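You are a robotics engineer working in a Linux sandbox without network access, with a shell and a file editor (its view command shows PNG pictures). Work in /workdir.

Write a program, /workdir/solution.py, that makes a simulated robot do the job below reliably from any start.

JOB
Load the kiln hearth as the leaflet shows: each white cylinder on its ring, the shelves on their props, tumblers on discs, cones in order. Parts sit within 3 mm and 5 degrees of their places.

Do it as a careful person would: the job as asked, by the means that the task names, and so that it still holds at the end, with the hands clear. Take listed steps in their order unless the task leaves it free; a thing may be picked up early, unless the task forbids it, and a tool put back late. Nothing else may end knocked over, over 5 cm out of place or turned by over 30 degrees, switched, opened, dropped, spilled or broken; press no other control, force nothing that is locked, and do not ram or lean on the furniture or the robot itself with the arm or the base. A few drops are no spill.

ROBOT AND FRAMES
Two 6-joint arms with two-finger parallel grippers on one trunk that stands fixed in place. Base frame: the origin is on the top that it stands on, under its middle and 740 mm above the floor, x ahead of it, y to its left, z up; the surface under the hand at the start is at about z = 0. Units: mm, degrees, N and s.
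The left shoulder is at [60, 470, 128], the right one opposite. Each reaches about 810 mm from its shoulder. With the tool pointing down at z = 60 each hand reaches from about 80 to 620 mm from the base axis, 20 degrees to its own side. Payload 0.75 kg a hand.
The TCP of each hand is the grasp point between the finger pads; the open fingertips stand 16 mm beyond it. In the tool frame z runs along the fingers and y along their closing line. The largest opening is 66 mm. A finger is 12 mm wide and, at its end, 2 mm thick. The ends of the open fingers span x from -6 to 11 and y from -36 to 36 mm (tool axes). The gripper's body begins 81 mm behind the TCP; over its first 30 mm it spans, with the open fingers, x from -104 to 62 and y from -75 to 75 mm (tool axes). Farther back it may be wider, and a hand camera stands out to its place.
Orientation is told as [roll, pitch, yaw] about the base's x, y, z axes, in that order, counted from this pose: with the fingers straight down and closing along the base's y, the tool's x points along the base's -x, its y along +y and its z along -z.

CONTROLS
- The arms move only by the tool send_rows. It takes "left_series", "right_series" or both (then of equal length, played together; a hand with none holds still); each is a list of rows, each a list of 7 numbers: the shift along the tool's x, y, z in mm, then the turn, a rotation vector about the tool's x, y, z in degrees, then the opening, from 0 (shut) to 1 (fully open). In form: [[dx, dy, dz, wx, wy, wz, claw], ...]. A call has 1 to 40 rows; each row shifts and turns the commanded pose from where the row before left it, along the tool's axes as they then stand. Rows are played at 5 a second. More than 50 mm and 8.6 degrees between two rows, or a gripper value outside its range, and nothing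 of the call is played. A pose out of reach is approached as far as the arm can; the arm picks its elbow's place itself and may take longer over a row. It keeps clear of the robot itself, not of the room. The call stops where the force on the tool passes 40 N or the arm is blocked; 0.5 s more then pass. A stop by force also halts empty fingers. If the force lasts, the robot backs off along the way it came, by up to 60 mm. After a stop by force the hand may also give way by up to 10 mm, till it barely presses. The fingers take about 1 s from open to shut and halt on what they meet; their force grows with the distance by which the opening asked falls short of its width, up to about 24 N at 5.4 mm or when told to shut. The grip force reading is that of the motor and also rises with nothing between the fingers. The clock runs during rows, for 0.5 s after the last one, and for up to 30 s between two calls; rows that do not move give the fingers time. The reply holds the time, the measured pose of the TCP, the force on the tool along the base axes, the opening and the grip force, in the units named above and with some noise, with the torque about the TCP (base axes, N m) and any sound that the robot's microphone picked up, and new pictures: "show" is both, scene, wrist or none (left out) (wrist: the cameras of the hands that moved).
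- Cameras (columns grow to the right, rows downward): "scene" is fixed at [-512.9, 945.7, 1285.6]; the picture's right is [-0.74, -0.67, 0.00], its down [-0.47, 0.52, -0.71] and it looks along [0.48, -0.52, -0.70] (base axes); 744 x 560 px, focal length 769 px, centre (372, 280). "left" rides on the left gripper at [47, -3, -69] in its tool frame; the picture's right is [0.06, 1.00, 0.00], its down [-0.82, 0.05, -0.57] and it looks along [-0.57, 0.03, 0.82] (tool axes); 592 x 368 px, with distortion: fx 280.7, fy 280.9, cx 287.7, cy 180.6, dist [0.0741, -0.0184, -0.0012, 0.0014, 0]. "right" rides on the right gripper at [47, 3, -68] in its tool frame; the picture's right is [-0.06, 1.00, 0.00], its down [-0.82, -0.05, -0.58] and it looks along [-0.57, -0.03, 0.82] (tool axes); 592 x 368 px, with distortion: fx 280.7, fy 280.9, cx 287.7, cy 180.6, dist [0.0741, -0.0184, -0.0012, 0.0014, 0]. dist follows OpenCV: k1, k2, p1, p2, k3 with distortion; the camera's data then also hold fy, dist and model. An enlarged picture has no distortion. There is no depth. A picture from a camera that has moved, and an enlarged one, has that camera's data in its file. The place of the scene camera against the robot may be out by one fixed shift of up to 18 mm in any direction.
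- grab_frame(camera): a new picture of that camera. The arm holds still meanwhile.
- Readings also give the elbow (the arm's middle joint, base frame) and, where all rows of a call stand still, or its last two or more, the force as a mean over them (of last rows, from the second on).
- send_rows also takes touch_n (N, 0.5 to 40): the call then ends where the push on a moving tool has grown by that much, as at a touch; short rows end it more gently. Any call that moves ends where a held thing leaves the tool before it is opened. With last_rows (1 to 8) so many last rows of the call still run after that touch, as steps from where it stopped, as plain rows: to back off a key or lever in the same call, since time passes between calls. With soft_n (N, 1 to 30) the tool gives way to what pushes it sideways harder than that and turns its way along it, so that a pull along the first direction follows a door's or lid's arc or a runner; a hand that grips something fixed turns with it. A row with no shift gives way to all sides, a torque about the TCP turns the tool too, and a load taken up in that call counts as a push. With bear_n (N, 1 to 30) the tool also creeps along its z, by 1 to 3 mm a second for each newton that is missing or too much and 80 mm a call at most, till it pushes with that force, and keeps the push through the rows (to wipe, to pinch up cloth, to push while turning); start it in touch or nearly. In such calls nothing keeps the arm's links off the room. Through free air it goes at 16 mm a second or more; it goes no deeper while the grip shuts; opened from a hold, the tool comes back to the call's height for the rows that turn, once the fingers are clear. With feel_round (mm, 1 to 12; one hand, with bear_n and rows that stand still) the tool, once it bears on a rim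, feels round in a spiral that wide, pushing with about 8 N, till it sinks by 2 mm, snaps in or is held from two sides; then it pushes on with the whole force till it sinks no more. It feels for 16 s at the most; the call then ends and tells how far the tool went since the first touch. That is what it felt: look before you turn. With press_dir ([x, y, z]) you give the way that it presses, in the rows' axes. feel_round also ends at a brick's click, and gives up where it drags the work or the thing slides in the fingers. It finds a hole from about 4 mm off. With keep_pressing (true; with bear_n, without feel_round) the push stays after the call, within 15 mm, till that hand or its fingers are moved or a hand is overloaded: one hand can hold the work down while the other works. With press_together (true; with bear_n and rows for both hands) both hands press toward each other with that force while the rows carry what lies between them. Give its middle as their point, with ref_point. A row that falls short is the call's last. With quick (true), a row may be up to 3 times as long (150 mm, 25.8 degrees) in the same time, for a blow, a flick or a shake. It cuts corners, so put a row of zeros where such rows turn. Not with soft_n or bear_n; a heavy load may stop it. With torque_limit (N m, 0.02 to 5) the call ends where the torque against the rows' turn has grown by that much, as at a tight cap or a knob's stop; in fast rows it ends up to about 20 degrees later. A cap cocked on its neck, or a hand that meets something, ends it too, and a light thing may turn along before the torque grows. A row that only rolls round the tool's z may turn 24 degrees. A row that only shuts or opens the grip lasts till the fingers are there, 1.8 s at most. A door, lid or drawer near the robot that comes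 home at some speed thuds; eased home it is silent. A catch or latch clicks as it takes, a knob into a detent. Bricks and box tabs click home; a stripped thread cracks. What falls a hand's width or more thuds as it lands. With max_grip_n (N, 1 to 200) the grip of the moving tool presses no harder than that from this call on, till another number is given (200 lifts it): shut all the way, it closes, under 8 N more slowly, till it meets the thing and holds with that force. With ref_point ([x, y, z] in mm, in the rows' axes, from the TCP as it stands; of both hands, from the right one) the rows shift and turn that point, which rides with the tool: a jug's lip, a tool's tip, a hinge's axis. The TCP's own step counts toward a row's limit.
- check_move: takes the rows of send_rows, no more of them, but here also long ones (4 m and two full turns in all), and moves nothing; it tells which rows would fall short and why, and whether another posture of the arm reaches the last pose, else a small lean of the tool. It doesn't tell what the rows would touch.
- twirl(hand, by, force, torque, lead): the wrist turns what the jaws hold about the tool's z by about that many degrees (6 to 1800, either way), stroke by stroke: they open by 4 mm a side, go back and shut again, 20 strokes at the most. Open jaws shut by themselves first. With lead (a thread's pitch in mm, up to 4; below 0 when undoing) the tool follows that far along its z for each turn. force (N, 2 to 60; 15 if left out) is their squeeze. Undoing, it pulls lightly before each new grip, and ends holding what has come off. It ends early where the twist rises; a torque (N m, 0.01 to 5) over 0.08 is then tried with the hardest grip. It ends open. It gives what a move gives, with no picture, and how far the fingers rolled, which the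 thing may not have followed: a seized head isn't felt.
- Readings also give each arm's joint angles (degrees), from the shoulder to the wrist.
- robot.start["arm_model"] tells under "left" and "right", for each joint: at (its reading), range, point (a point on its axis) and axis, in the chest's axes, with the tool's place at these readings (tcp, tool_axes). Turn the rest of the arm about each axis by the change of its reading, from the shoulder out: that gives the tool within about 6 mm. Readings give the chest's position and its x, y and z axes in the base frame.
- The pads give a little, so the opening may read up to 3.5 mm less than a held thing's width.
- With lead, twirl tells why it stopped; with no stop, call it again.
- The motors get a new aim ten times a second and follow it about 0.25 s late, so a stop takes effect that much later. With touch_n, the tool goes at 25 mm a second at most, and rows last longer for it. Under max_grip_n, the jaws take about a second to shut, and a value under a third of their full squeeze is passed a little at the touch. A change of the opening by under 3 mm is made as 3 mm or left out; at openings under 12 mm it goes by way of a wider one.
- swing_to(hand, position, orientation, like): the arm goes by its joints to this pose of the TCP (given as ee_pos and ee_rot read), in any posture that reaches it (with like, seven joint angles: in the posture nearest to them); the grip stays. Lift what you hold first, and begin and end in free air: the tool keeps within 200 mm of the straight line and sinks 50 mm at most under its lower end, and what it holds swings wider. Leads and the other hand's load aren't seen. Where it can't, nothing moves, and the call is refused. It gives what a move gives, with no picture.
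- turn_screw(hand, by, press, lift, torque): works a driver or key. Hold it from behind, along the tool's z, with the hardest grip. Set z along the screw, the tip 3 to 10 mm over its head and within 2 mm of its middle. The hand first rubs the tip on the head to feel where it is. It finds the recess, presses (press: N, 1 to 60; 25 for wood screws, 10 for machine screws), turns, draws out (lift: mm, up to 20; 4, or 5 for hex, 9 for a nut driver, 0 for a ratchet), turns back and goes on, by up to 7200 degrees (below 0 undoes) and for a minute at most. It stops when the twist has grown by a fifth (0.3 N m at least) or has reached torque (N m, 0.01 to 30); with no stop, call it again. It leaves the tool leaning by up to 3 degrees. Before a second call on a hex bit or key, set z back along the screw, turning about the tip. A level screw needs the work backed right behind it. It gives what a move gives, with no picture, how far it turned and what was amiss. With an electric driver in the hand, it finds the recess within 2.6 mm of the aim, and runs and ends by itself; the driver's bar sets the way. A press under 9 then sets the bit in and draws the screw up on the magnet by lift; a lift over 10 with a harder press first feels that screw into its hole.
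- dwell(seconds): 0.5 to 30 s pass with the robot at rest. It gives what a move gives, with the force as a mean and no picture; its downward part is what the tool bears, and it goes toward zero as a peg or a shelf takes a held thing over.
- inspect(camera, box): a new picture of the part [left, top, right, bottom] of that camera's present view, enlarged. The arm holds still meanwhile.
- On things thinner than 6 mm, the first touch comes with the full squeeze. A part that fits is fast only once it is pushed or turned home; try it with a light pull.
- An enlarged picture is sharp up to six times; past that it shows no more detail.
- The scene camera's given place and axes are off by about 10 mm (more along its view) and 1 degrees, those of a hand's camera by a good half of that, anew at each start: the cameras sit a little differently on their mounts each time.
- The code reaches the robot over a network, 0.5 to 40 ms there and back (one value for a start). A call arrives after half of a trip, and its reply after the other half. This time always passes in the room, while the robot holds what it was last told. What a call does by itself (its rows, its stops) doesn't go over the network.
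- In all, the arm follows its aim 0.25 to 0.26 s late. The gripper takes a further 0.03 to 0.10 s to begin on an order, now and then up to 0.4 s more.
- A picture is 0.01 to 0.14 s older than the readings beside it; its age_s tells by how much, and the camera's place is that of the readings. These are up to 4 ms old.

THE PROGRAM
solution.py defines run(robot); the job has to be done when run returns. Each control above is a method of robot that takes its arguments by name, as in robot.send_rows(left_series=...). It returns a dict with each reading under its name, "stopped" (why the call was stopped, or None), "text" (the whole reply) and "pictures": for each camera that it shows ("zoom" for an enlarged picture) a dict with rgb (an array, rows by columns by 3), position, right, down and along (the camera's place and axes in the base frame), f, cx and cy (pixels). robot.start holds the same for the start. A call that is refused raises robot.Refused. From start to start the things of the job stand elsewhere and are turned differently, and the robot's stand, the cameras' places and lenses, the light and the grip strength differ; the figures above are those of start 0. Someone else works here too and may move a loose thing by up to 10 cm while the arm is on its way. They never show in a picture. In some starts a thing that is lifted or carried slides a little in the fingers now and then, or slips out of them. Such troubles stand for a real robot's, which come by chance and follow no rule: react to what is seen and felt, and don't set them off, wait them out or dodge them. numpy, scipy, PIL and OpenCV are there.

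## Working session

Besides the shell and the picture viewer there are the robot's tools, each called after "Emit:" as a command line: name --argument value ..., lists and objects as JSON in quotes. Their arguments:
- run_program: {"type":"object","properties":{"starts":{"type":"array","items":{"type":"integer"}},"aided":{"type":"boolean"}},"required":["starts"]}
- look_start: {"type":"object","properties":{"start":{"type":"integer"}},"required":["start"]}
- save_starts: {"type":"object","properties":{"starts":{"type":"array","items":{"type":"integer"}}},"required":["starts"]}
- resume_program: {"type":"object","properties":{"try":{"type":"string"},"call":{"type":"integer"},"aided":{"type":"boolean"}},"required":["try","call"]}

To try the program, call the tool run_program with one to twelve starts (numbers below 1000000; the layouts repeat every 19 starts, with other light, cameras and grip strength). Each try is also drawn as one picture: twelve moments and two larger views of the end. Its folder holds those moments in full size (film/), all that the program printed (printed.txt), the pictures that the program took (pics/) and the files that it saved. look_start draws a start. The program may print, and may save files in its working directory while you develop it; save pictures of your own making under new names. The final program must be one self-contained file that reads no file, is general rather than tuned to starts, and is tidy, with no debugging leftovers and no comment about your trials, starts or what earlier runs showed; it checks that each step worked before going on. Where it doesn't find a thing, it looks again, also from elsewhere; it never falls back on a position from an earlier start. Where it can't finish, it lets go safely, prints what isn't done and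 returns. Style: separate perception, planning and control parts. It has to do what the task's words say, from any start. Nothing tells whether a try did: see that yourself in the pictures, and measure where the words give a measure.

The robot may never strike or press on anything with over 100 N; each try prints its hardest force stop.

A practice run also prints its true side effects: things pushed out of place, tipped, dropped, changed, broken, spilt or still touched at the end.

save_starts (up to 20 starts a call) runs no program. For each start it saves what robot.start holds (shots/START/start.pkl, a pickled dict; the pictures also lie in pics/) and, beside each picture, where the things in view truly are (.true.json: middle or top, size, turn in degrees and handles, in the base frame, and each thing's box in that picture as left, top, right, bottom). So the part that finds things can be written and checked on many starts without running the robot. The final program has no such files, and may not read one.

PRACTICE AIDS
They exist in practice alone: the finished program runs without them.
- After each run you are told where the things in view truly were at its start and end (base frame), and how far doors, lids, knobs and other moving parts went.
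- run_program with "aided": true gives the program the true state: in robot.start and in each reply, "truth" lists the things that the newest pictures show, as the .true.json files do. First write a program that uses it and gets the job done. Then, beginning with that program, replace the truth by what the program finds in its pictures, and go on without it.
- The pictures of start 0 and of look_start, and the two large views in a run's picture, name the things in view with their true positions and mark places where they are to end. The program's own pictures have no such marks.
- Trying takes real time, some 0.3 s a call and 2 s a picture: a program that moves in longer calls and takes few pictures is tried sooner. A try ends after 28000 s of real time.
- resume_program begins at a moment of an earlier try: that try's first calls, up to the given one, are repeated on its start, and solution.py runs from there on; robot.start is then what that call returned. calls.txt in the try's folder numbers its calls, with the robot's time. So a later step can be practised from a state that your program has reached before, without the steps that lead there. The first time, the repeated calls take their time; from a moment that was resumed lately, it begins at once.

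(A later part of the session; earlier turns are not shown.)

```bash
cd /workdir && cat src/c_vision.py src/d1_calibration.py
```

```text
# ======================================================================================================
# Perception: pictures and the fitting of models to their edges
# ======================================================================================================

FAINT_EDGE = 0.022     # change of colour per pixel, as a share of the brightness, at which an edge begins to count
TENSOR_UNIT = np.float32(2e-6)
EDGE_ERROR = 0.9       # pixels; generous, since the errors of neighbouring samples are alike


def camera_pose(picture):
    left, _, right = np.linalg.svd(np.column_stack([picture["right"], picture["down"], picture["along"]]))
    return make_pose(left @ right, picture["position"])


def sample(image, pixels):
    """The image's values at rows of pixels."""
    return cv2.remap(image, pixels.astype(np.float32), None, cv2.INTER_LINEAR, borderMode=cv2.BORDER_CONSTANT)


class View:
    """An undistorted picture with its camera's pose and the robot's own bodies that may block it."""

    def __init__(self, picture, pose, blockers=()):
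        self.rgb = np.asarray(picture["rgb"], np.uint8)
        self.focal = float(picture["f"])
        self.centre = np.array([picture["cx"], picture["cy"]]) - 0.5
        self.size = np.array(self.rgb.shape[1::-1])
        self.pose = pose
        self.blockers = list(blockers)
        self.neutral = np.zeros(2)
        colour = cv2.GaussianBlur(self.rgb.astype(np.float32), (0, 0), 0.8)
        self.grey = cv2.cvtColor(colour, cv2.COLOR_RGB2GRAY).astype(np.uint8)
        level = 8 * (cv2.blur(self.grey.astype(np.float32), (7, 7)) + 40)[..., None]
        dx, dy = (cv2.Sobel(colour, cv2.CV_32F, *order) / level for order in ((1, 0), (0, 1)))
        tensor = cv2.GaussianBlur(np.dstack([dot(dx, dx), dot(dx, dy), dot(dy, dy)]), (0, 0), 0.8)
        largest = np.maximum(np.maximum(tensor[..., :1], tensor[..., 2:]) / TENSOR_UNIT / 32000, 1)
        self.tensor = np.round(tensor / TENSOR_UNIT / largest).astype(np.int16)
        self.charts = {}

    @property
    def eye(self):
        return self.pose[:3, 3]

    @cached_property
    def clear(self):
        """A coarse map of the picture: 1 where the robot does not block it."""
        columns, rows = (np.linspace(0, size, size // 6, endpoint=False) + 3 for size in self.size)
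        pixels = np.stack(np.meshgrid(columns, rows), -1)
        ground = self.on_level(pixels.reshape(-1, 2), 0.0)
        blocked = np.any([body.hides(ground, self.eye, 1.5) for body in self.blockers] + [ground[:, 0] > 1e4], axis=0)
        return (~blocked).reshape(pixels.shape[:2]).astype(np.float32)

    def project(self, points):
        """Pixels and depths of points."""
        local = (points - self.eye) @ self.pose[:3, :3]
        return self.focal * local[..., :2] / np.maximum(local[..., 2:], 1.0) + self.centre, local[..., 2]

    def rays(self, pixels):
        flat = (np.asarray(pixels, float) - self.centre) / self.focal
        return np.concatenate([flat, np.ones_like(flat[..., :1])], -1) @ self.pose[:3, :3].T

    def on_level(self, pixels, z):
        rays = self.rays(pixels)
        return self.eye + rays * ((z - self.eye[2]) / np.minimum(rays[..., 2:], -1e-3))

    def contains(self, points, border=3):
        pixels, depth = self.project(points)
        return (depth > 20) & np.all((pixels > border) & (pixels < self.size - 1 - border), axis=-1)

    def open_to(self, points, others):
        """Like sees, but quick and rough for many points near the table."""
        seen = self.contains(points)
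        cells = (self.project(points[seen])[0] / self.size * self.clear.shape[::-1]).astype(int)
        seen[seen] = self.clear[cells[:, 1], cells[:, 0]] > 0
        for body in others:
            seen[seen] = ~body.hides(points[seen], self.eye, 0.0)
        return seen

    def sees(self, points, others=(), margin=1.0):
        seen = self.contains(points)
        for body in [*self.blockers, *others]:
            if seen.any():
                seen[seen] = ~body.hides(points[seen] + 2.5 * margin * unit(self.eye - points[seen]), self.eye, margin)
        return seen

    def tints(self, points):
        """The colours at points in the picture, whatever their brightness and the camera's cast; NaN in glare."""
        columns, rows = np.round(self.project(points)[0]).astype(int).T
        rgb = sum(self.rgb[rows + i, columns + j].astype(np.float32) for i in (-1, 1) for j in (-1, 1))
        logs = np.log(rgb / 4 + 8)
        return np.where(rgb[:, 1:2] > 4 * 232, np.nan, logs[:, [0, 2]] - logs[:, [1]] - self.neutral)

    def edge_normals(self, points, tangents):
        """Pixels of edge points, the edges' normals in the picture, and the pixels moved per mm of shift."""
        pixels, depth = self.project(points)
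        step = unit(self.project(points + 0.1 * tangents)[0] - pixels)
        normals = step[..., ::-1] * [1, -1]
        inward = -dot(normals, pixels - self.centre)[..., None] / self.focal
        gain = np.concatenate([normals, inward], -1) * (self.focal / np.maximum(depth, 1.0))[..., None]
        return pixels, normals, gain @ self.pose[:3, :3].T

    def edge_strength(self, pixels, normals):
        """How strongly the colour changes along the normals (and not across them) at rows of pixels."""
        nx, ny = normals[:, :1], normals[:, 1:]
        xx, xy, yy = np.moveaxis(sample(self.tensor, pixels) * TENSOR_UNIT, -1, 0)
        across = nx * nx * xx + 2 * nx * ny * xy + ny * ny * yy
        return np.sqrt(np.maximum(4 * across - 3 * (xx + yy), 0))


@dataclass
class Edges:
    """Edge samples in the base frame."""
    points: np.ndarray
    tangents: np.ndarray
    outward: np.ndarray
    bright: np.ndarray
    weights: np.ndarray


def visible_edges(view, bodies, others=(), shift=np.eye(4)):
    """The edge samples of the bodies, moved by the shift, that the view shows."""
    moved = [Body(body.shape, shift @ body.pose) for body in bodies]
    found = []
    for body in moved:
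        eye = transform(inverse(body.pose), view.eye)
        points, *directions, weights = body.shape.edges_seen_from(eye)
        keep = (weights > 0) & view.contains(transform(body.pose, points))
        if len(body.shape.solids) > 1 and keep.any():
            lifted = points[keep] + 0.5 * unit(eye - points[keep])
            keep[keep] = ~np.any([solid.blocks(lifted, eye, -0.8) for solid in body.shape.solids], axis=0)
        if keep.any():
            keep[keep] = view.sees(transform(body.pose, points[keep]), [*others, *(b for b in moved if b is not body)])
        found.append([transform(body.pose, points[keep]), *(d[keep] @ body.pose[:3, :3].T for d in directions),
                      weights[keep]])
    return Edges(*(np.concatenate(column) for column in zip(*found)))


def match_edges(view, edges, shift, reach):
    """For each sample: the pixels to the likeliest picture edge within the reach (mm), and how sure it is."""
    points, rotation = transform(shift, edges.points), shift[:3, :3]
    pixels, normals, gain = view.edge_normals(points, edges.tangents @ rotation.T)
    spread = np.clip(0.5 * reach * np.linalg.norm(gain, axis=1), 1.0, 30.0)[:, None]
    span = int(2 * spread.max()) + 2
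    offsets = np.arange(-span, span + 1.0)
    rows = pixels[:, None] + offsets[:, None] * normals[:, None]
    strength = view.edge_strength(rows, normals)
    brighter = np.sign(dot(gain, edges.bright @ rotation.T))[:, None]
    before, middle, after = strength[:, :-2], strength[:, 1:-1], strength[:, 2:]
    peaks = (middle > before) & (middle >= after) & (np.abs(offsets[1:-1]) < 2 * spread + 1)
    grey = sample(view.grey, rows).astype(float)
    peaks &= brighter * (grey[:, 2:] - grey[:, :-2]) >= 0
    rating = peaks * middle ** 0.7 * np.exp(-0.5 * (offsets[1:-1] / spread) ** 2)
    best = np.arange(len(points)), rating.argmax(1)
    curve = np.minimum(before[best] - 2 * middle[best] + after[best], -1e-9)
    distance = offsets[1:-1][best[1]] + np.clip(0.5 * (before[best] - after[best]) / curve, -0.5, 0.5)
    sure = peaks[best] * middle[best] ** 2 / (middle[best] ** 2 + FAINT_EDGE ** 2)
    return points, gain, distance, sure, spread[:, 0]


@dataclass
class Fit:
    """The motion that brings models onto the pictures, and how well the pictures bear it out."""
    shift: np.ndarray
    pivot: np.ndarray
    information: np.ndarray
    support: float
    evidence: float

    @property
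    def merit(self):
        """The evidence for the models, less that against them."""
        return self.evidence * (1 - 0.35 / max(self.support, 0.01))


def register(views, bodies, pivot, spread, reach, others=(), start=np.eye(4), play=0.2):
    """Find the rigid motion of the bodies that best lays their edges on those in the views.

    The spread says how far the motion may be expected to go: six standard deviations or their covariance.
    The play says by how many mm the views and the models may disagree.
    """
    spread = np.asarray(spread, float)
    prior = np.diag(spread ** -2.0) if spread.ndim == 1 else np.linalg.inv(spread)
    twist = twist_between(np.eye(4), start, pivot)
    reaches = [reach * 0.6 ** i for i in range(12) if reach * 0.6 ** i > 3 * play] + [3 * play, 2.5 * play]
    for stage, reach in enumerate(reaches):
        shift = motion(twist, pivot)
        if stage in (0, len(reaches) // 2):
            seen = [(view, visible_edges(view, bodies, others, shift)) for view in views]
            seen, seen_at = [(view, edges) for view, edges in seen if len(edges.points)], inverse(shift)
        if not seen:
            return Fit(start, pivot, np.zeros((6, 6)), 0.0, 0.0)
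        matches = [match_edges(view, edges, shift @ seen_at, reach) for view, edges in seen]
        points, gain, distance, sure, width = (np.concatenate(column) for column in zip(*matches))
        weights = np.concatenate([edges.weights for _, edges in seen])
        jacobian = np.hstack([gain, np.radians(cross(points - pivot - twist[:3], gain))])
        noise = np.maximum(EDGE_ERROR, play * np.linalg.norm(gain, axis=1))
        step = np.zeros(6)
        for narrowing in (1.5, 0.8, 0.6, 0.5):
            miss = (distance - jacobian @ step) / np.maximum(narrowing * width, 0.7)
            trust = weights * sure / (1 + miss ** 2) ** 2 / noise ** 2
            information = jacobian.T @ (jacobian * trust[:, None])
            step = np.linalg.solve(information + prior, jacobian.T @ (trust * distance) - prior @ twist)
        twist = np.concatenate([twist[:3] + step[:3], turn_vector(turn(step[3:]) @ turn(twist[3:]))])
    agree = weights * sure * np.exp(-0.5 * ((distance - jacobian @ step) / (1.2 * noise)) ** 2)
    return Fit(motion(twist, pivot), pivot, information, agree.sum() / weights.sum(), agree.sum())


DIRECTIONS = 12


def edge_chart(view, cell):
    """Per edge direction and cell of pixels: how far the picture speaks for (+) or against (-) an edge there."""
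    if "powers" not in view.charts:
        angles = np.arange(DIRECTIONS) * np.pi / DIRECTIONS
        mixes = np.column_stack([8 * np.cos(angles) ** 2 - 7, 8 * np.sin(2 * angles), 8 * np.sin(angles) ** 2 - 7])
        view.charts["powers"] = [cv2.transform(view.tensor, mix[None]) for mix in mixes]
    if cell not in view.charts:
        layers = []
        for power in view.charts["powers"]:
            power = cv2.dilate(power, np.ones((cell, cell), np.uint8), anchor=(0, 0))[::cell, ::cell]
            power = np.maximum(power, 0) * TENSOR_UNIT
            layer = power / (power + FAINT_EDGE ** 2)
            layer = np.maximum(layer, 0.6 * cv2.dilate(layer, np.ones((3, 3), np.uint8)))
            layers.append(layer - 0.6 * cv2.blur(layer, (11, 11)) - 0.2)
        chart = np.array(layers)
        chart *= 100 * cv2.resize(view.clear, chart.shape[:0:-1], interpolation=cv2.INTER_AREA)
        view.charts[cell] = np.pad(np.round(chart).astype(np.int8), ((0, 0), (1, 1), (1, 1)))
    return view.charts[cell]


def rate_poses(view, shape, poses, offsets, step):
    """The evidence in one view for the shape at each pose (rows) moved by each offset (columns)."""
    rotations, positions = poses[:, :3, :3], poses[:, :3, 3]
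    depth = view.project(positions.mean(0))[1]
    if depth < 40:
        return np.zeros((len(poses), len(offsets)))
    cell = int(np.clip(round(step * view.focal / depth), 2, 24))
    chart = edge_chart(view, cell)
    eyes = np.einsum("kji,kj->ki", rotations, view.eye - positions)
    points, tangents, _, _, weights = shape.edges_seen_from(eyes)
    strongest = np.argsort(-weights, axis=1, kind="stable")[:, :int((weights > 0).sum(1).max())]
    weights = np.take_along_axis(weights, strongest, 1).astype(np.float32)
    points = np.take_along_axis(points, strongest[..., None], 1) @ rotations.transpose(0, 2, 1) + positions[:, None]
    normals = view.edge_normals(points, tangents[strongest] @ rotations.transpose(0, 2, 1))[1]
    layer = np.round(np.arctan2(normals[..., 1], normals[..., 0]) / np.pi * DIRECTIONS).astype(np.int32) % DIRECTIONS
    local = ((points - view.eye) @ view.pose[:3, :3]).astype(np.float32)
    moves = (offsets @ view.pose[:3, :3]).astype(np.float32)
    origin = ((view.centre + 0.5) / cell + 1).astype(np.float32)
    _, height, width = chart.shape
    ratings = np.empty((len(poses), len(offsets)))
    batch = max(1, 100000 // (len(offsets) * local.shape[1]))
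    for first in range(0, len(poses), batch):
        rows = slice(first, first + batch)
        x, y, z = (local[rows, None, :, i] + moves[:, i, None] for i in range(3))
        scale = np.float32(view.focal / cell) / np.maximum(z, 10)
        column = np.clip(x * scale + origin[0], 0, width - 1).astype(np.int32)
        row = np.clip(y * scale + origin[1], 0, height - 1).astype(np.int32)
        found = chart.ravel()[(layer[rows, None] * height + row) * width + column]
        ratings[rows] = (found.astype(np.float32) @ weights[rows, :, None])[..., 0] / 100
    return ratings


# ======================================================================================================
# Perception: the cameras, and their calibration on the hearth
# ======================================================================================================

class Camera:
    """Takes enlarged pictures, which are free of distortion, around given points."""

    def __init__(self, robot, name):
        self.robot, self.name = robot, name
        picture = robot.start["pictures"][name]
        self.size = np.array(picture["rgb"].shape[1::-1], float)
        self.focal, self.centre = picture["f"], np.array([picture["cx"], picture["cy"]])
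        self.radial = picture.get("dist", (0, 0))[:2]

    def box_around(self, points, padding):
        local = transform(inverse(self.pose), points)
        flat = np.clip(local[:, :2] / np.maximum(local[:, 2:], 1), -1.2, 1.2)
        square = dot(flat, flat)[:, None]
        pixels = self.centre + self.focal * flat * (1 + self.radial[0] * square + self.radial[1] * square ** 2)
        pixels = np.clip(pixels, 0, self.size)
        share = np.clip(((np.ptp(pixels, axis=0) * padding + 10) / self.size).max(), 1 / 6, 1)
        corner = np.clip((pixels.min(0) + pixels.max(0) - share * self.size) / 2, 0, (1 - share) * self.size)
        return np.concatenate([corner, corner + share * self.size])

    def picture(self, box):
        return self.robot.inspect(camera=self.name, box=[int(round(v)) for v in box])["pictures"]["zoom"]

    def view(self, points, padding=1.1):
        return self.view_of_box(self.box_around(points, padding))

    def tiles(self, split):
        """The whole picture as split x split enlarged views."""
        size = self.size / split
        return [self.view_of_box([*size * (i, j), *size * (i + 1, j + 1)]) for i in range(split) for j in range(split)]


class SceneCamera(Camera):
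    def __init__(self, robot, arms):
        super().__init__(robot, "scene")
        self.arms = arms
        self.given = self.pose = camera_pose(robot.start["pictures"]["scene"])

    def view_of_box(self, box):
        picture = self.picture(box)
        blockers = STAND + [body for arm in self.arms for body in arm.bodies()]
        return View(picture, self.pose @ inverse(self.given) @ camera_pose(picture), blockers)


class WristCamera(Camera):
    def __init__(self, robot, arm):
        super().__init__(robot, arm.hand)
        self.arm = arm

    @property
    def pose(self):
        return self.arm.model.camera(self.arm.joints)

    def view_of_box(self, box):
        arm, picture = self.arm, self.picture(box)
        arm.joints = solve_joints(arm.side, camera_pose(picture) @ inverse(arm.model.given_mount))
        fingers = [Body(solids_shape(*body.shape.solids[:2]), body.pose) for body in arm.bodies()[-2:]]
        return View(picture, self.pose, fingers + STAND)


def level_grid(centre, half_x, half_y, step):
    xs, ys = ((np.arange(-int(half / step), int(half / step) + 1) + round(middle / step)) * step
              for middle, half in zip(centre, (half_x, half_y)))
    return np.stack(np.meshgrid(xs, ys, [0.0]), -1).reshape(-1, 3)


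def best_ratings(ratings, offsets, count, apart):
    """Row and column of the best ratings whose offsets lie apart from each other."""
    rows, best = ratings.argmax(0), ratings.max(0)
    chosen = []
    while len(chosen) < count and best.max() > 0:
        column = best.argmax()
        chosen.append((rows[column], column))
        best = np.where(np.linalg.norm(offsets - offsets[column], axis=1) < apart, -1, best)
    return chosen


def find_hearth(view, others=()):
    """Look all over the middle of the table; returns the hearth's pose as the view has it, and its support."""
    centre, step = np.array([340.0, 0, 0]), 8.0
    poses = np.array([flat_pose(*centre, yaw) for yaw in np.arange(-40, 41, 4)])
    offsets = level_grid((0, 0), 220, 300, step)
    ratings = rate_poses(view, HEARTH.thinned(260), poses, offsets, step)
    found = [(np.eye(4), 0.0)]
    for row, column in best_ratings(ratings, offsets, 6, 14):
        pose = shifted(poses[row], offsets[column])
        fit = register([view], [Body(HEARTH, pose)], pose[:3, 3], (20, 20, 15, 2, 2, 4), 9, others)
        found.append((fit.shift @ pose, fit.support * min(1.0, fit.evidence / 200)))
    return max(found, key=lambda entry: entry[1])


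@dataclass
class Sighting:
    """Where a camera was in the hearth's frame, and the whitening of that measure's error about the hearth."""
    camera: np.ndarray
    whitening: np.ndarray
    joints: np.ndarray = None


def sight_hearth(view, hearth, others=()):
    """Measure the camera against the hearth; the view's own pose may be off by several degrees."""
    sweep = itertools.product(np.arange(-8, 8.1), np.arange(-8, 8.1), (-6, -3, 0, 3, 6))
    shifts = np.array([motion(np.concatenate([[0, 0, 0], view.pose[:3, :3] @ v]), view.eye) for v in sweep])
    step = np.linalg.norm(view.eye - hearth.position) * np.radians(0.9)
    ratings = rate_poses(view, hearth.shape.thinned(300), shifts @ hearth.pose, np.zeros((1, 3)), step)[:, 0]
    fits = [register([view], [hearth], hearth.position, (40, 40, 40, 5, 5, 5), 1.6 * step, others, shifts[index])
            for index in np.argsort(-ratings)[:4]]
    fit = max(fits, key=lambda f: f.evidence)
    if fit.support < 0.55 or fit.evidence < 200:
        return None
    covariance = np.linalg.inv(fit.information) + np.diag([0.15] * 3 + [0.05] * 3) ** 2
    return Sighting(inverse(fit.shift @ hearth.pose) @ view.pose, np.linalg.cholesky(np.linalg.inv(covariance)).T)


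def calibrate(models, sightings, hearth_pose):
    """The arm models and the hearth's level pose that explain each arm's sightings best."""
    level = np.array([*hearth_pose[:2, 3], yaw_of(hearth_pose)])
    spread = np.concatenate([ArmModel.SPREAD] * len(models) + [[60, 60, 6]])

    def unpack(values):
        errors = np.split(values[:-3] * spread[:-3], len(models))
        x, y, yaw = level + values[-3:] * spread[-3:]
        return [ArmModel(m.side, m.given_mount, e) for m, e in zip(models, errors)], flat_pose(x, y, 0, yaw)

    def misses(values):
        trial_models, hearth = unpack(values)
        rows = []
        for model, seen in zip(trial_models, sightings):
            cameras = model.camera(np.reshape([s.joints for s in seen], (-1, 6)))
            rows += [s.whitening @ twist_between(camera, hearth @ s.camera, hearth[:3, 3])
                     for camera, s in zip(cameras, seen)]
        return np.array(rows)

    values = np.concatenate([m.errors for m in models] + [np.zeros(3)]) / spread
    trust = np.ones((sum(map(len, sightings)), 1))
    for power in (0.5, 0.5, 0.5, 1, 1):
        now = misses(values)
        jacobian = np.array([((misses(values + 1e-3 * axis) - now) * 1e3 * trust).ravel()
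                             for axis in np.eye(len(values))]).T
        step = np.linalg.solve(jacobian.T @ jacobian + np.eye(len(values)),
                               -jacobian.T @ (now * trust).ravel() - values)
        values = values + step
        trust = (1 + (misses(values) ** 2).mean(1, keepdims=True) / 4) ** -power
    return unpack(values)


def place_scene_camera(camera, sighting, hearth):
    """The scene camera's pose, from its sighting of the hearth and from where it is said to be."""
    seen = hearth.pose @ sighting.camera

    def misses(twist):
        pose = motion(twist, camera.given[:3, 3]) @ camera.given
        return np.concatenate([sighting.whitening @ twist_between(pose, seen, hearth.position),
                               twist / [15, 15, 15, 1.2, 1.2, 1.2]])

    return motion(least_squares(misses, np.zeros(6), diff_step=1e-4).x, camera.given[:3, 3]) @ camera.given
```

```bash
cd /workdir && cat src/d2_finder.py src/e1_routes.py
```

```text
# ======================================================================================================
# Perception: finding the fixtures and the parts
# ======================================================================================================

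WORKTOP = (np.array([340.0, 0.0]), 390.0, 760.0)   # the middle and the half sizes of the area to search
GRID = 3.0
SEARCH_ORDER = [[SHELF, DISC, GREEN, BLUE, YELLOW, PINK, PURPLE, TILE], [WIDE, MEDIUM, NARROW, PROP], [PLAQUE]]


def balance_colours(views):
    """Take the commonest colour on the table, in the views of one camera, as its neutral grey."""
    grid = level_grid(*WORKTOP, 12)
    tints = np.vstack([view.tints(grid[view.sees(grid)]) + view.neutral for view in views])
    tints = tints[np.isfinite(tints[:, 0])]
    neutral = np.median(tints, 0)
    for width in (0.15, 0.08, 0.05, 0.05):
        neutral = np.average(tints, 0, np.exp(-(np.linalg.norm(tints - neutral, axis=1) / width) ** 4) + 1e-9)
    for view in views:
        view.neutral = neutral
    return neutral


def likeness(tints, kind):
    """How well colours match a kind's, whose saturation may vary with the light, from 0 to 1."""
    miss, spread = tints - kind.tint, 0.08 + kind.mottle
    paler = miss @ unit(kind.tint)
    square = (dot(miss, miss) - paler ** 2) / spread ** 2 + (paler / (spread + 0.25 * np.linalg.norm(kind.tint))) ** 2
    return np.nan_to_num(np.exp(-0.5 * square), nan=0.7 if np.linalg.norm(kind.tint) < 0.4 else 0.1)


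def colour_match(views, thing, others):
    """How well the pictures show the part's colour where it is supposed to be."""
    solid = thing.shape.solids[-1]
    points = transform(thing.pose, solid.centre + 0.7 * (solid.surface[::3] - solid.centre))
    tints = [view.tints(points[view.sees(points, others)]) for view in views]
    return likeness(np.vstack(tints), thing.kind).mean() if sum(map(len, tints)) else 0.0


def showing(views, body, others=(), most=8):
    """The views that show the body best."""
    points = transform(body.pose, body.shape.thinned(24).samples[:, :3])
    near = [view for view in views if view.contains(points).any()]
    worth = np.array([view.sees(points, others).mean() * (view.focal / np.linalg.norm(view.eye - body.position)) ** 0.5
                      for view in near])
    return [near[index] for index in np.argsort(-worth)[:most] if worth[index] > 0]


class Scan:
    """A shape's turns, tried at a patch of places in some views, and the evidence for each."""

    def __init__(self, shape, poses, places, step, views, coverage=1.0):
        middle = places.mean(0)
        self.shape, self.step, self.views, self.weights = shape, step, views, (coverage + 0.7) ** -0.8
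        self.poses, self.offsets = shifted(poses, middle), places - middle
        self.ratings = np.zeros((len(poses), len(places)))


def run_scans(views, scans):
    for view in views:
        for scan in scans:
            if view in scan.views:
                scan.ratings += scan.weights * rate_poses(view, scan.shape, scan.poses, scan.offsets, scan.step)
        for cell in [cell for cell in view.charts if cell == "powers" or cell < 4]:
            del view.charts[cell]


def patches(places, size):
    """The places' indices, grouped by their level and by squares of the size."""
    keys = np.floor(places / [size, size, 1]) @ [1, 1e3, 1e6]
    return [np.flatnonzero(keys == key) for key in np.unique(keys)]


def best_poses(scans, count, apart):
    """The best rated poses of the scans that lie apart from each other."""
    if not scans:
        return []
    poses = np.concatenate([shifted(scan.poses[scan.ratings.argmax(0)], scan.offsets) for scan in scans])
    ratings = np.concatenate([scan.ratings.max(0) for scan in scans])
    return [poses[column] for _, column in best_ratings(ratings[None], poses[:, :3, 3], count, apart)]


def find_fixtures(views, wanted, hearth):
    """The level poses of large things, each given as its shape and the middle of the area where it may be."""
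    poses = np.array([flat_pose(0, 0, 0, yaw) for yaw in np.arange(-12, 13, 3)])
    scans = []
    for shape, middle in wanted:
        grid, thin = level_grid(middle, 140, 220, 8.0), shape.thinned(180)
        near = showing(views, Body(shape, flat_pose(*middle)), most=24)
        scans.append([Scan(thin, poses, grid[patch], 8.0, near) for patch in patches(grid, 150)])
    run_scans(views, sum(scans, []))
    found = []
    for (shape, _), own in zip(wanted, scans):
        trials = [Body(shape, pose) for pose in best_poses(own, 4, 14)]
        fits = [register(showing(views, body, most=20), [body], body.position, (15, 15, 1, 0.2, 0.2, 3), 9, [hearth],
                         play=0.7) for body in trials]
        fit, body = max(zip(fits, trials), key=lambda pair: pair[0].merit)
        pose = fit.shift @ body.pose
        found.append((Body(shape, flat_pose(*pose[:2, 3], 0, yaw_of(pose))), fit))
    return found


def resting_places(grid, supports):
    """The points of a level grid, raised to the top of what lies there; both levels near an edge."""
    places, covered = [], np.zeros(len(grid), bool)
    tops = [(transform(body.pose, solid.corners)[:, 2].max(), body, solid) for body in supports
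            for solid in body.shape.solids if np.ptp(solid.corners, axis=0)[:2].min() > 28]
    for top, body, solid in sorted(tops, key=lambda entry: -entry[0]):
        inside = transform(inverse(body.pose), grid)
        inside[:, 2] = solid.centre[2]
        planes = solid.planes[np.abs(solid.planes[:, 2]) < 0.5]
        depth = (inside @ planes[:, :3].T + planes[:, 3]).max(1)
        places.append(grid[~covered & (depth < 5)] + Z * round(top))
        covered |= depth < -5
    return np.vstack([*places, grid[~covered]])


def busy(views, places):
    """Which places have edges near them in most views, unlike the bare table."""
    votes, seen = np.zeros(len(places)), np.zeros(len(places))
    for view in views:
        inside = np.flatnonzero(view.contains(places))
        if len(inside):
            pixels, depth = view.project(places[inside])
            edged = ((view.tensor[::2, ::2, 0] + view.tensor[::2, ::2, 2] * 1.0) * TENSOR_UNIT > FAINT_EDGE ** 2)
            free = cv2.distanceTransform((~edged).astype(np.uint8), cv2.DIST_L2, 3)
            columns, rows = (pixels / 2).astype(int).T
            votes[inside] += 2 * free[rows, columns] * depth / view.focal < 30
            seen[inside] += 1
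    return votes > 0.6 * seen


def rest_scans(views, kind, down, places, sights):
    """Scans for a kind lying with one direction down, at those places where its colour shows."""
    rest = kind.resting(down, 0, 0, 0, 0)
    extent = np.ptp(transform(rest, kind.shape.corners), axis=0)
    step = 2 * GRID if np.sort(extent)[1] > 40 else GRID
    stride = min(20, np.degrees(3 * step / extent[:2].max()))
    poses = np.array([kind.resting(down, 0, 0, 0, yaw) for yaw in kind.yaws(down, stride)])
    keep = np.all(np.round(places[:, :2] / GRID) % round(step / GRID) == 0, axis=1)
    places, sights = places[keep], sights[:, keep]
    if kind is SHELF and down is kind.rests[0]:
        racked = places[:, 2] == BOARD_TOP
        places, sights = places[racked] + Z * (SLAT_TOP - BOARD_TOP), sights[:, racked]
    votes, seen = np.zeros(len(places)), np.zeros(len(places))
    for view, sight in zip(views, sights):
        inside = np.flatnonzero(sight)
        inside = inside[view.contains(places[inside] + rest[:3, 3])]
        votes[inside] += likeness(view.tints(places[inside] + rest[:3, 3]), kind) > 0.2
        seen[inside] += 1
    likely = votes > 0.3 * seen
    places, sights, thin = places[likely], sights[:, likely], kind.shape.thinned(100)
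    scans = []
    for patch in patches(places, 100):
        if kind is SHELF:
            near = showing(views, Body(thin, shifted(rest, places[patch].mean(0))))
            scans.append(Scan(thin, poses, places[patch], step, near))
            continue
        shares = sights[:, patch].mean(1)
        chosen = [index for index in np.argsort(-shares) if shares[index] > 0.15]
        chosen = chosen[:np.searchsorted(np.cumsum(shares[chosen]), 4.5) + 1]
        scans.append(Scan(thin, poses, places[patch], step, [views[index] for index in chosen],
                          sights[chosen][:, patch].sum(0)))
    return scans


@dataclass
class Candidate:
    part: Part
    fit: Fit
    colour: float

    @property
    def credible(self):
        return self.fit.support > 0.45 and self.colour > 0.35 and self.fit.evidence > 25

    @property
    def plain(self):
        return self.credible and self.fit.support > 0.66


def examine(views, thing, others, reach=6.0, play=0.6):
    """Fit a part to the views: as it would lie on a level, or leaning if that fits clearly better."""
    views = showing(views, thing, others)

    def fit_from(start, sink, lean):
        return register(views, [thing], thing.position, (8, 8, sink, lean, lean, 12), reach, others, start, play)

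    fit = fit_from(np.eye(4), 1.5, 0.8)
    if fit.support > 0.17 and thing.kind is not SHELF:
        leaning = fit_from(fit.shift, 5, 10)
        if leaning.merit > fit.merit + 0.05 * fit.evidence:
            level = motion(twist_between(np.eye(4), leaning.shift, thing.position) * [1, 1, 0, 0, 0, 1], thing.position)
            fit = max(fit, fit_from(level, 1.5, 0.8), key=lambda f: f.merit)
            fit = leaning if leaning.merit > fit.merit + 0.05 * fit.evidence else fit
    found = part(thing.kind, fit.shift @ thing.pose)
    return Candidate(found, fit, colour_match(views, found, others) if views else 0.0)


def overlap(a, b, depth=4.0):
    """Whether two bodies reach into each other, or a part has sunk into a fixture."""
    if not isinstance(b, Part):
        return b.distance(a.position[None])[0] < -2 or b.distance(a.corners).min() < -8
    if np.linalg.norm(a.position - b.position) > a.shape.bounds[1] + b.shape.bounds[1] + 20:
        return False
    inner = [np.vstack([transform(body.pose, s.centre + (s.surface - s.centre) * share)
                        for s in body.shape.solids for share in (1.0, 0.5, 0.0)]) for body in (a, b)]
    thin = min(np.ptp(s.corners, axis=0).min() for body in (a, b) for s in body.shape.solids)
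    return min(a.distance(inner[1]).min(), b.distance(inner[0]).min()) < -min(depth, 0.4 * thin)


def ranked_candidates(views, kind, scans, count, others):
    """Examine a kind's best rated poses till so many are plainly there or the tries are used up."""
    candidates = []
    for pose in best_poses(scans, 25 * count, 12):
        plain = [candidate.part for candidate in candidates if candidate.plain]
        if len(plain) >= count or len(candidates) >= 2 * count + 3:
            break
        if not any(overlap(part(kind, pose), body, 9.0) for body in plain):
            candidates.append(examine(views, part(kind, pose), [*others, *plain]))
    return candidates


def best_explanation(views, candidates, missing, others):
    """The credible candidates that explain the most without reaching into each other."""
    chosen = []
    for candidate in sorted(candidates, key=lambda c: -c.fit.merit * c.colour):
        kind, known = candidate.part.kind, [*others, *(c.part for c in chosen)]
        if candidate.fit.support > 0.3 and sum(c.part.kind is kind for c in chosen) < missing[kind]:
            if not any(overlap(candidate.part, body) for body in known):
                if not candidate.plain:
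                    candidate = examine(views, candidate.part, known, 3.0)
                if candidate.credible:
                    chosen.append(candidate)
    return chosen


def find_parts(views, missing, grid, supports, others):
    """Look over a grid of places for the missing parts (a count for each kind), among the other bodies.

    What is plainly seen in its usual way of lying is accepted first, which narrows the search for the rest.
    """
    places = resting_places(grid, supports)
    places = places[np.min([body.distance(places + 4 * Z) for body in others if body not in supports], axis=0) > 0]
    places = places[busy(views, places + 10 * Z)]
    tall = [body for body in others if body.shape is LEAFLET]
    sights = np.array([view.open_to(places + 20 * Z, tall) for view in views])
    found, doubtful, lacking = [], [], dict(missing)
    for rank, group in itertools.product(range(max(len(kind.rests) for kind in missing)), SEARCH_ORDER):
        kinds = [kind for kind in group if lacking.get(kind) and rank < len(kind.rests)]
        if kinds:
            known = [*others, *(candidate.part for candidate in found)]
            free = np.all([c.part.distance(places + 4 * Z) > 3 for c in found] + [places[:, 2] >= 0], axis=0)
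            scans = {kind: rest_scans(views, kind, kind.rests[rank], places[free], sights[:, free]) for kind in kinds}
            run_scans(views, sum(scans.values(), []))
            fresh = [c for kind in kinds for c in ranked_candidates(views, kind, scans[kind], lacking[kind], known)]
            chosen = best_explanation(views, doubtful + fresh, lacking, known)
            doubtful = [candidate for candidate in chosen if not candidate.plain]
            for candidate in chosen:
                if candidate.plain:
                    found.append(candidate)
                    lacking[candidate.part.kind] -= 1
    return found + doubtful


def find_clutter(views, known, table):
    """Bodies for whatever else lies on the table: the space that is coloured, not grey, in every view of it."""
    step, levels = 10.0, (12, 28, 44, 60, 76)
    grid = level_grid(*WORKTOP, step)
    grid = grid[table.distance(grid - 20 * Z) < -9]
    points = np.vstack([grid + Z * level for level in levels])
    points = points[np.min([body.distance(points) for body in known], axis=0) > 10]
    votes, seen = np.zeros(len(points)), np.zeros(len(points))
    for view in views:
        explained = np.zeros(view.size[::-1], np.uint8)
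        for corners in (transform(body.pose, solid.corners) for body in known for solid in body.shape.solids):
            pixels, depth = view.project(corners)
            if depth.min() > 10:
                cv2.fillConvexPoly(explained, cv2.convexHull(pixels.astype(np.int32)), 1)
        inside = np.flatnonzero(view.open_to(points, ()))
        pixels = view.project(points[inside])[0]
        on_table = table.distance(view.on_level(pixels, -20)) < 0
        coloured = np.linalg.norm(np.nan_to_num(view.tints(points[inside])), axis=1) > 0.3
        counts = ~explained[tuple(pixels.astype(int).T[::-1])].astype(bool) & (on_table | ~coloured)
        votes[inside] += coloured & counts
        seen[inside] += counts
    points = points[(votes >= 2) & (votes > 0.85 * seen)]
    if len(points) < 2:
        return []
    groups = fcluster(linkage(points), 1.7 * step, "distance")
    cell = block((-step, -step, -16), (step, step, 12)).corners
    return [Body(solids_shape(Solid((points[groups == group, None] + cell).reshape(-1, 3))), np.eye(4))
            for group in np.unique(groups) if (groups == group).sum() >= 12]


# ======================================================================================================
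# Planning: clearances, routes and viewpoints
# ======================================================================================================

def clearance(shape, poses, obstacles, limit=40.0):
    """For each pose of the shape, its least distance to the obstacles, up to the limit."""
    least = np.full(len(poses), float(limit))
    for solid in shape.solids:
        centres = transform_each(poses, solid.centre[None])[:, 0]
        for body in obstacles:
            frame = inverse(body.pose)
            for other in body.shape.solids:
                near = other.distance(transform(frame, centres)) - solid.radius < least
                if near.any():
                    points = transform_each(frame @ poses[near], solid.surface)
                    least[near] = np.minimum(least[near], other.distance(points).min(1))
    return least


def arm_clearance(model, joints, opening, obstacles, load=None, limit=40.0):
    """For rows of joint angles, the least distance to the obstacles of the arm and of its load (a body in its tool)."""
    frames = model.frames(joints)
    moving = arm_bodies(frames, opening)
    if load is not None:
        moving.append(Body(load.shape, frames[:, 6] @ load.pose))
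    upper_arm, rest = moving[0], moving[1:]
    gaps = [clearance(upper_arm.shape, upper_arm.pose, [body for body in obstacles if body not in STAND], limit)]
    return np.min(gaps + [clearance(body.shape, body.pose, obstacles, limit) for body in rest], axis=0)


def paced(side, path, stride):
    """A path of joint angles cut into rows of about the stride (mm), shorter ones at its start and end."""
    fine = np.vstack([np.linspace(a, b, int(np.abs(b - a).max() / 2) + 2) for a, b in zip(path, path[1:])])
    tools = link_frames(side, fine)[:, 6]
    shift = np.linalg.norm(np.diff(tools[:, :3, 3], axis=0), axis=1)
    swing = np.linalg.norm(np.diff(tools[:, :3, :3], axis=0), axis=(1, 2)) * np.degrees(0.5 ** 0.5)
    done = np.concatenate([[0], np.cumsum(np.maximum(shift, 5.5 * swing) + 1e-6)])
    count = int(done[-1] / stride + min(2.0, done[-1] / 6)) + 1
    strides = np.minimum(np.minimum(np.arange(1, count + 1) / 2.5, np.arange(count, 0, -1) / 3), 1)
    marks = np.cumsum(strides) / strides.sum() * done[-1]
    return np.column_stack([np.interp(marks, done, column) for column in fine.T])


def raised(joints, angle):
    """The posture with the arm swung up at its shoulder and the tool pointing much as before."""
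    change = angle * np.array([0, -1, 0, 0, np.cos(np.radians(joints[3])), 0])
    return np.clip(joints + change, np.minimum(USABLE_JOINTS[0], joints), np.maximum(USABLE_JOINTS[1], joints))


def plan_route(model, start, goal, opening, obstacles, load=None, margin=28.0):
    """Joint angles that lead to the goal, as low as keeps the margin; None if there is no such route."""
    angles = sorted(itertools.product((0, 7, 15, 26, 40), repeat=2), key=lambda pair: sum(pair) + max(pair))
    for wanted in (margin, 0.5 * margin):
        for up, down in angles:
            corners = np.array([start, raised(start, up), raised(goal, down), goal])
            path = np.vstack([start, paced(model.side, corners, 22.0)])
            gaps = arm_clearance(model, path, opening, obstacles, load, wanted + 1)
            gone = np.concatenate([[0], np.cumsum(np.linalg.norm(np.diff(model.tool(path)[:, :3, 3], axis=0), axis=1))])
            needed = np.minimum(np.minimum(gaps[0] + 0.08 * gone, gaps[-1] + 0.08 * (gone[-1] - gone)) - 2, wanted)
            if np.all(gaps >= needed):
                return corners[1:]
    return None


def travel(start, goals):
    """How long the way from one posture to others is, in degrees of the large joints."""
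    return np.linalg.norm((goals - start) * [1, 1, 0.8, 0.5, 0.5, 0.35], axis=-1)


def viewpoints(model, target, distances, slants):
    """The postures in which the hand's camera is aimed at the target; slants count from the vertical."""
    cameras = []
    for slant, bearing, spin in itertools.product(slants, range(0, 360, 30), range(0, 360, 30)):
        rotation = turn(Z * bearing) @ turn(Y * (180 + slant)) @ turn(Z * spin)
        cameras += [make_pose(rotation, target - distance * rotation[:, 2]) for distance in distances]
    joints = model.joints(np.array(cameras) @ inverse(model.mount))
    return joints[joint_room(joints) > 4]


def calibration_postures(model, target, start, obstacles, count):
    """Postures that together tell the most about the arm's errors, in an order that keeps the way short."""
    joints = viewpoints(model, target, (270, 340, 430, 540), (8, 25, 40, 55))
    joints = joints[np.random.default_rng(0).permutation(len(joints))[:500]]
    joints = joints[arm_clearance(model, joints, WIDEST, obstacles) >= 40]
    cameras = model.camera(joints)
    weights = 300 / np.linalg.norm(cameras[:, :3, 3] - target, axis=1)[:, None, None] / np.repeat([0.3, 0.12], 3)
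    effects = []
    for errors in model.errors + 0.01 * np.diag(ArmModel.SPREAD):
        change = ArmModel(model.side, model.given_mount, errors).camera(joints) @ np.linalg.inv(cameras)
        shifts = transform_each(change, target[None])[:, 0] - target
        effects.append(100 * np.hstack([shifts, turn_vector(change[:, :3, :3])]))
    effects = np.stack(effects, 1) * weights
    gains, known, chosen = effects @ np.swapaxes(effects, 1, 2), np.eye(len(ArmModel.SPREAD)), []
    for _ in range(min(count, len(joints))):
        best = np.linalg.slogdet(known + gains)[1].argmax()
        known, gains[best] = known + gains[best], 0
        chosen.append(joints[best])
    ordered = [start]
    while chosen:
        ordered.append(chosen.pop(travel(ordered[-1], np.array(chosen)).argmin()))
    return ordered[1:]
```

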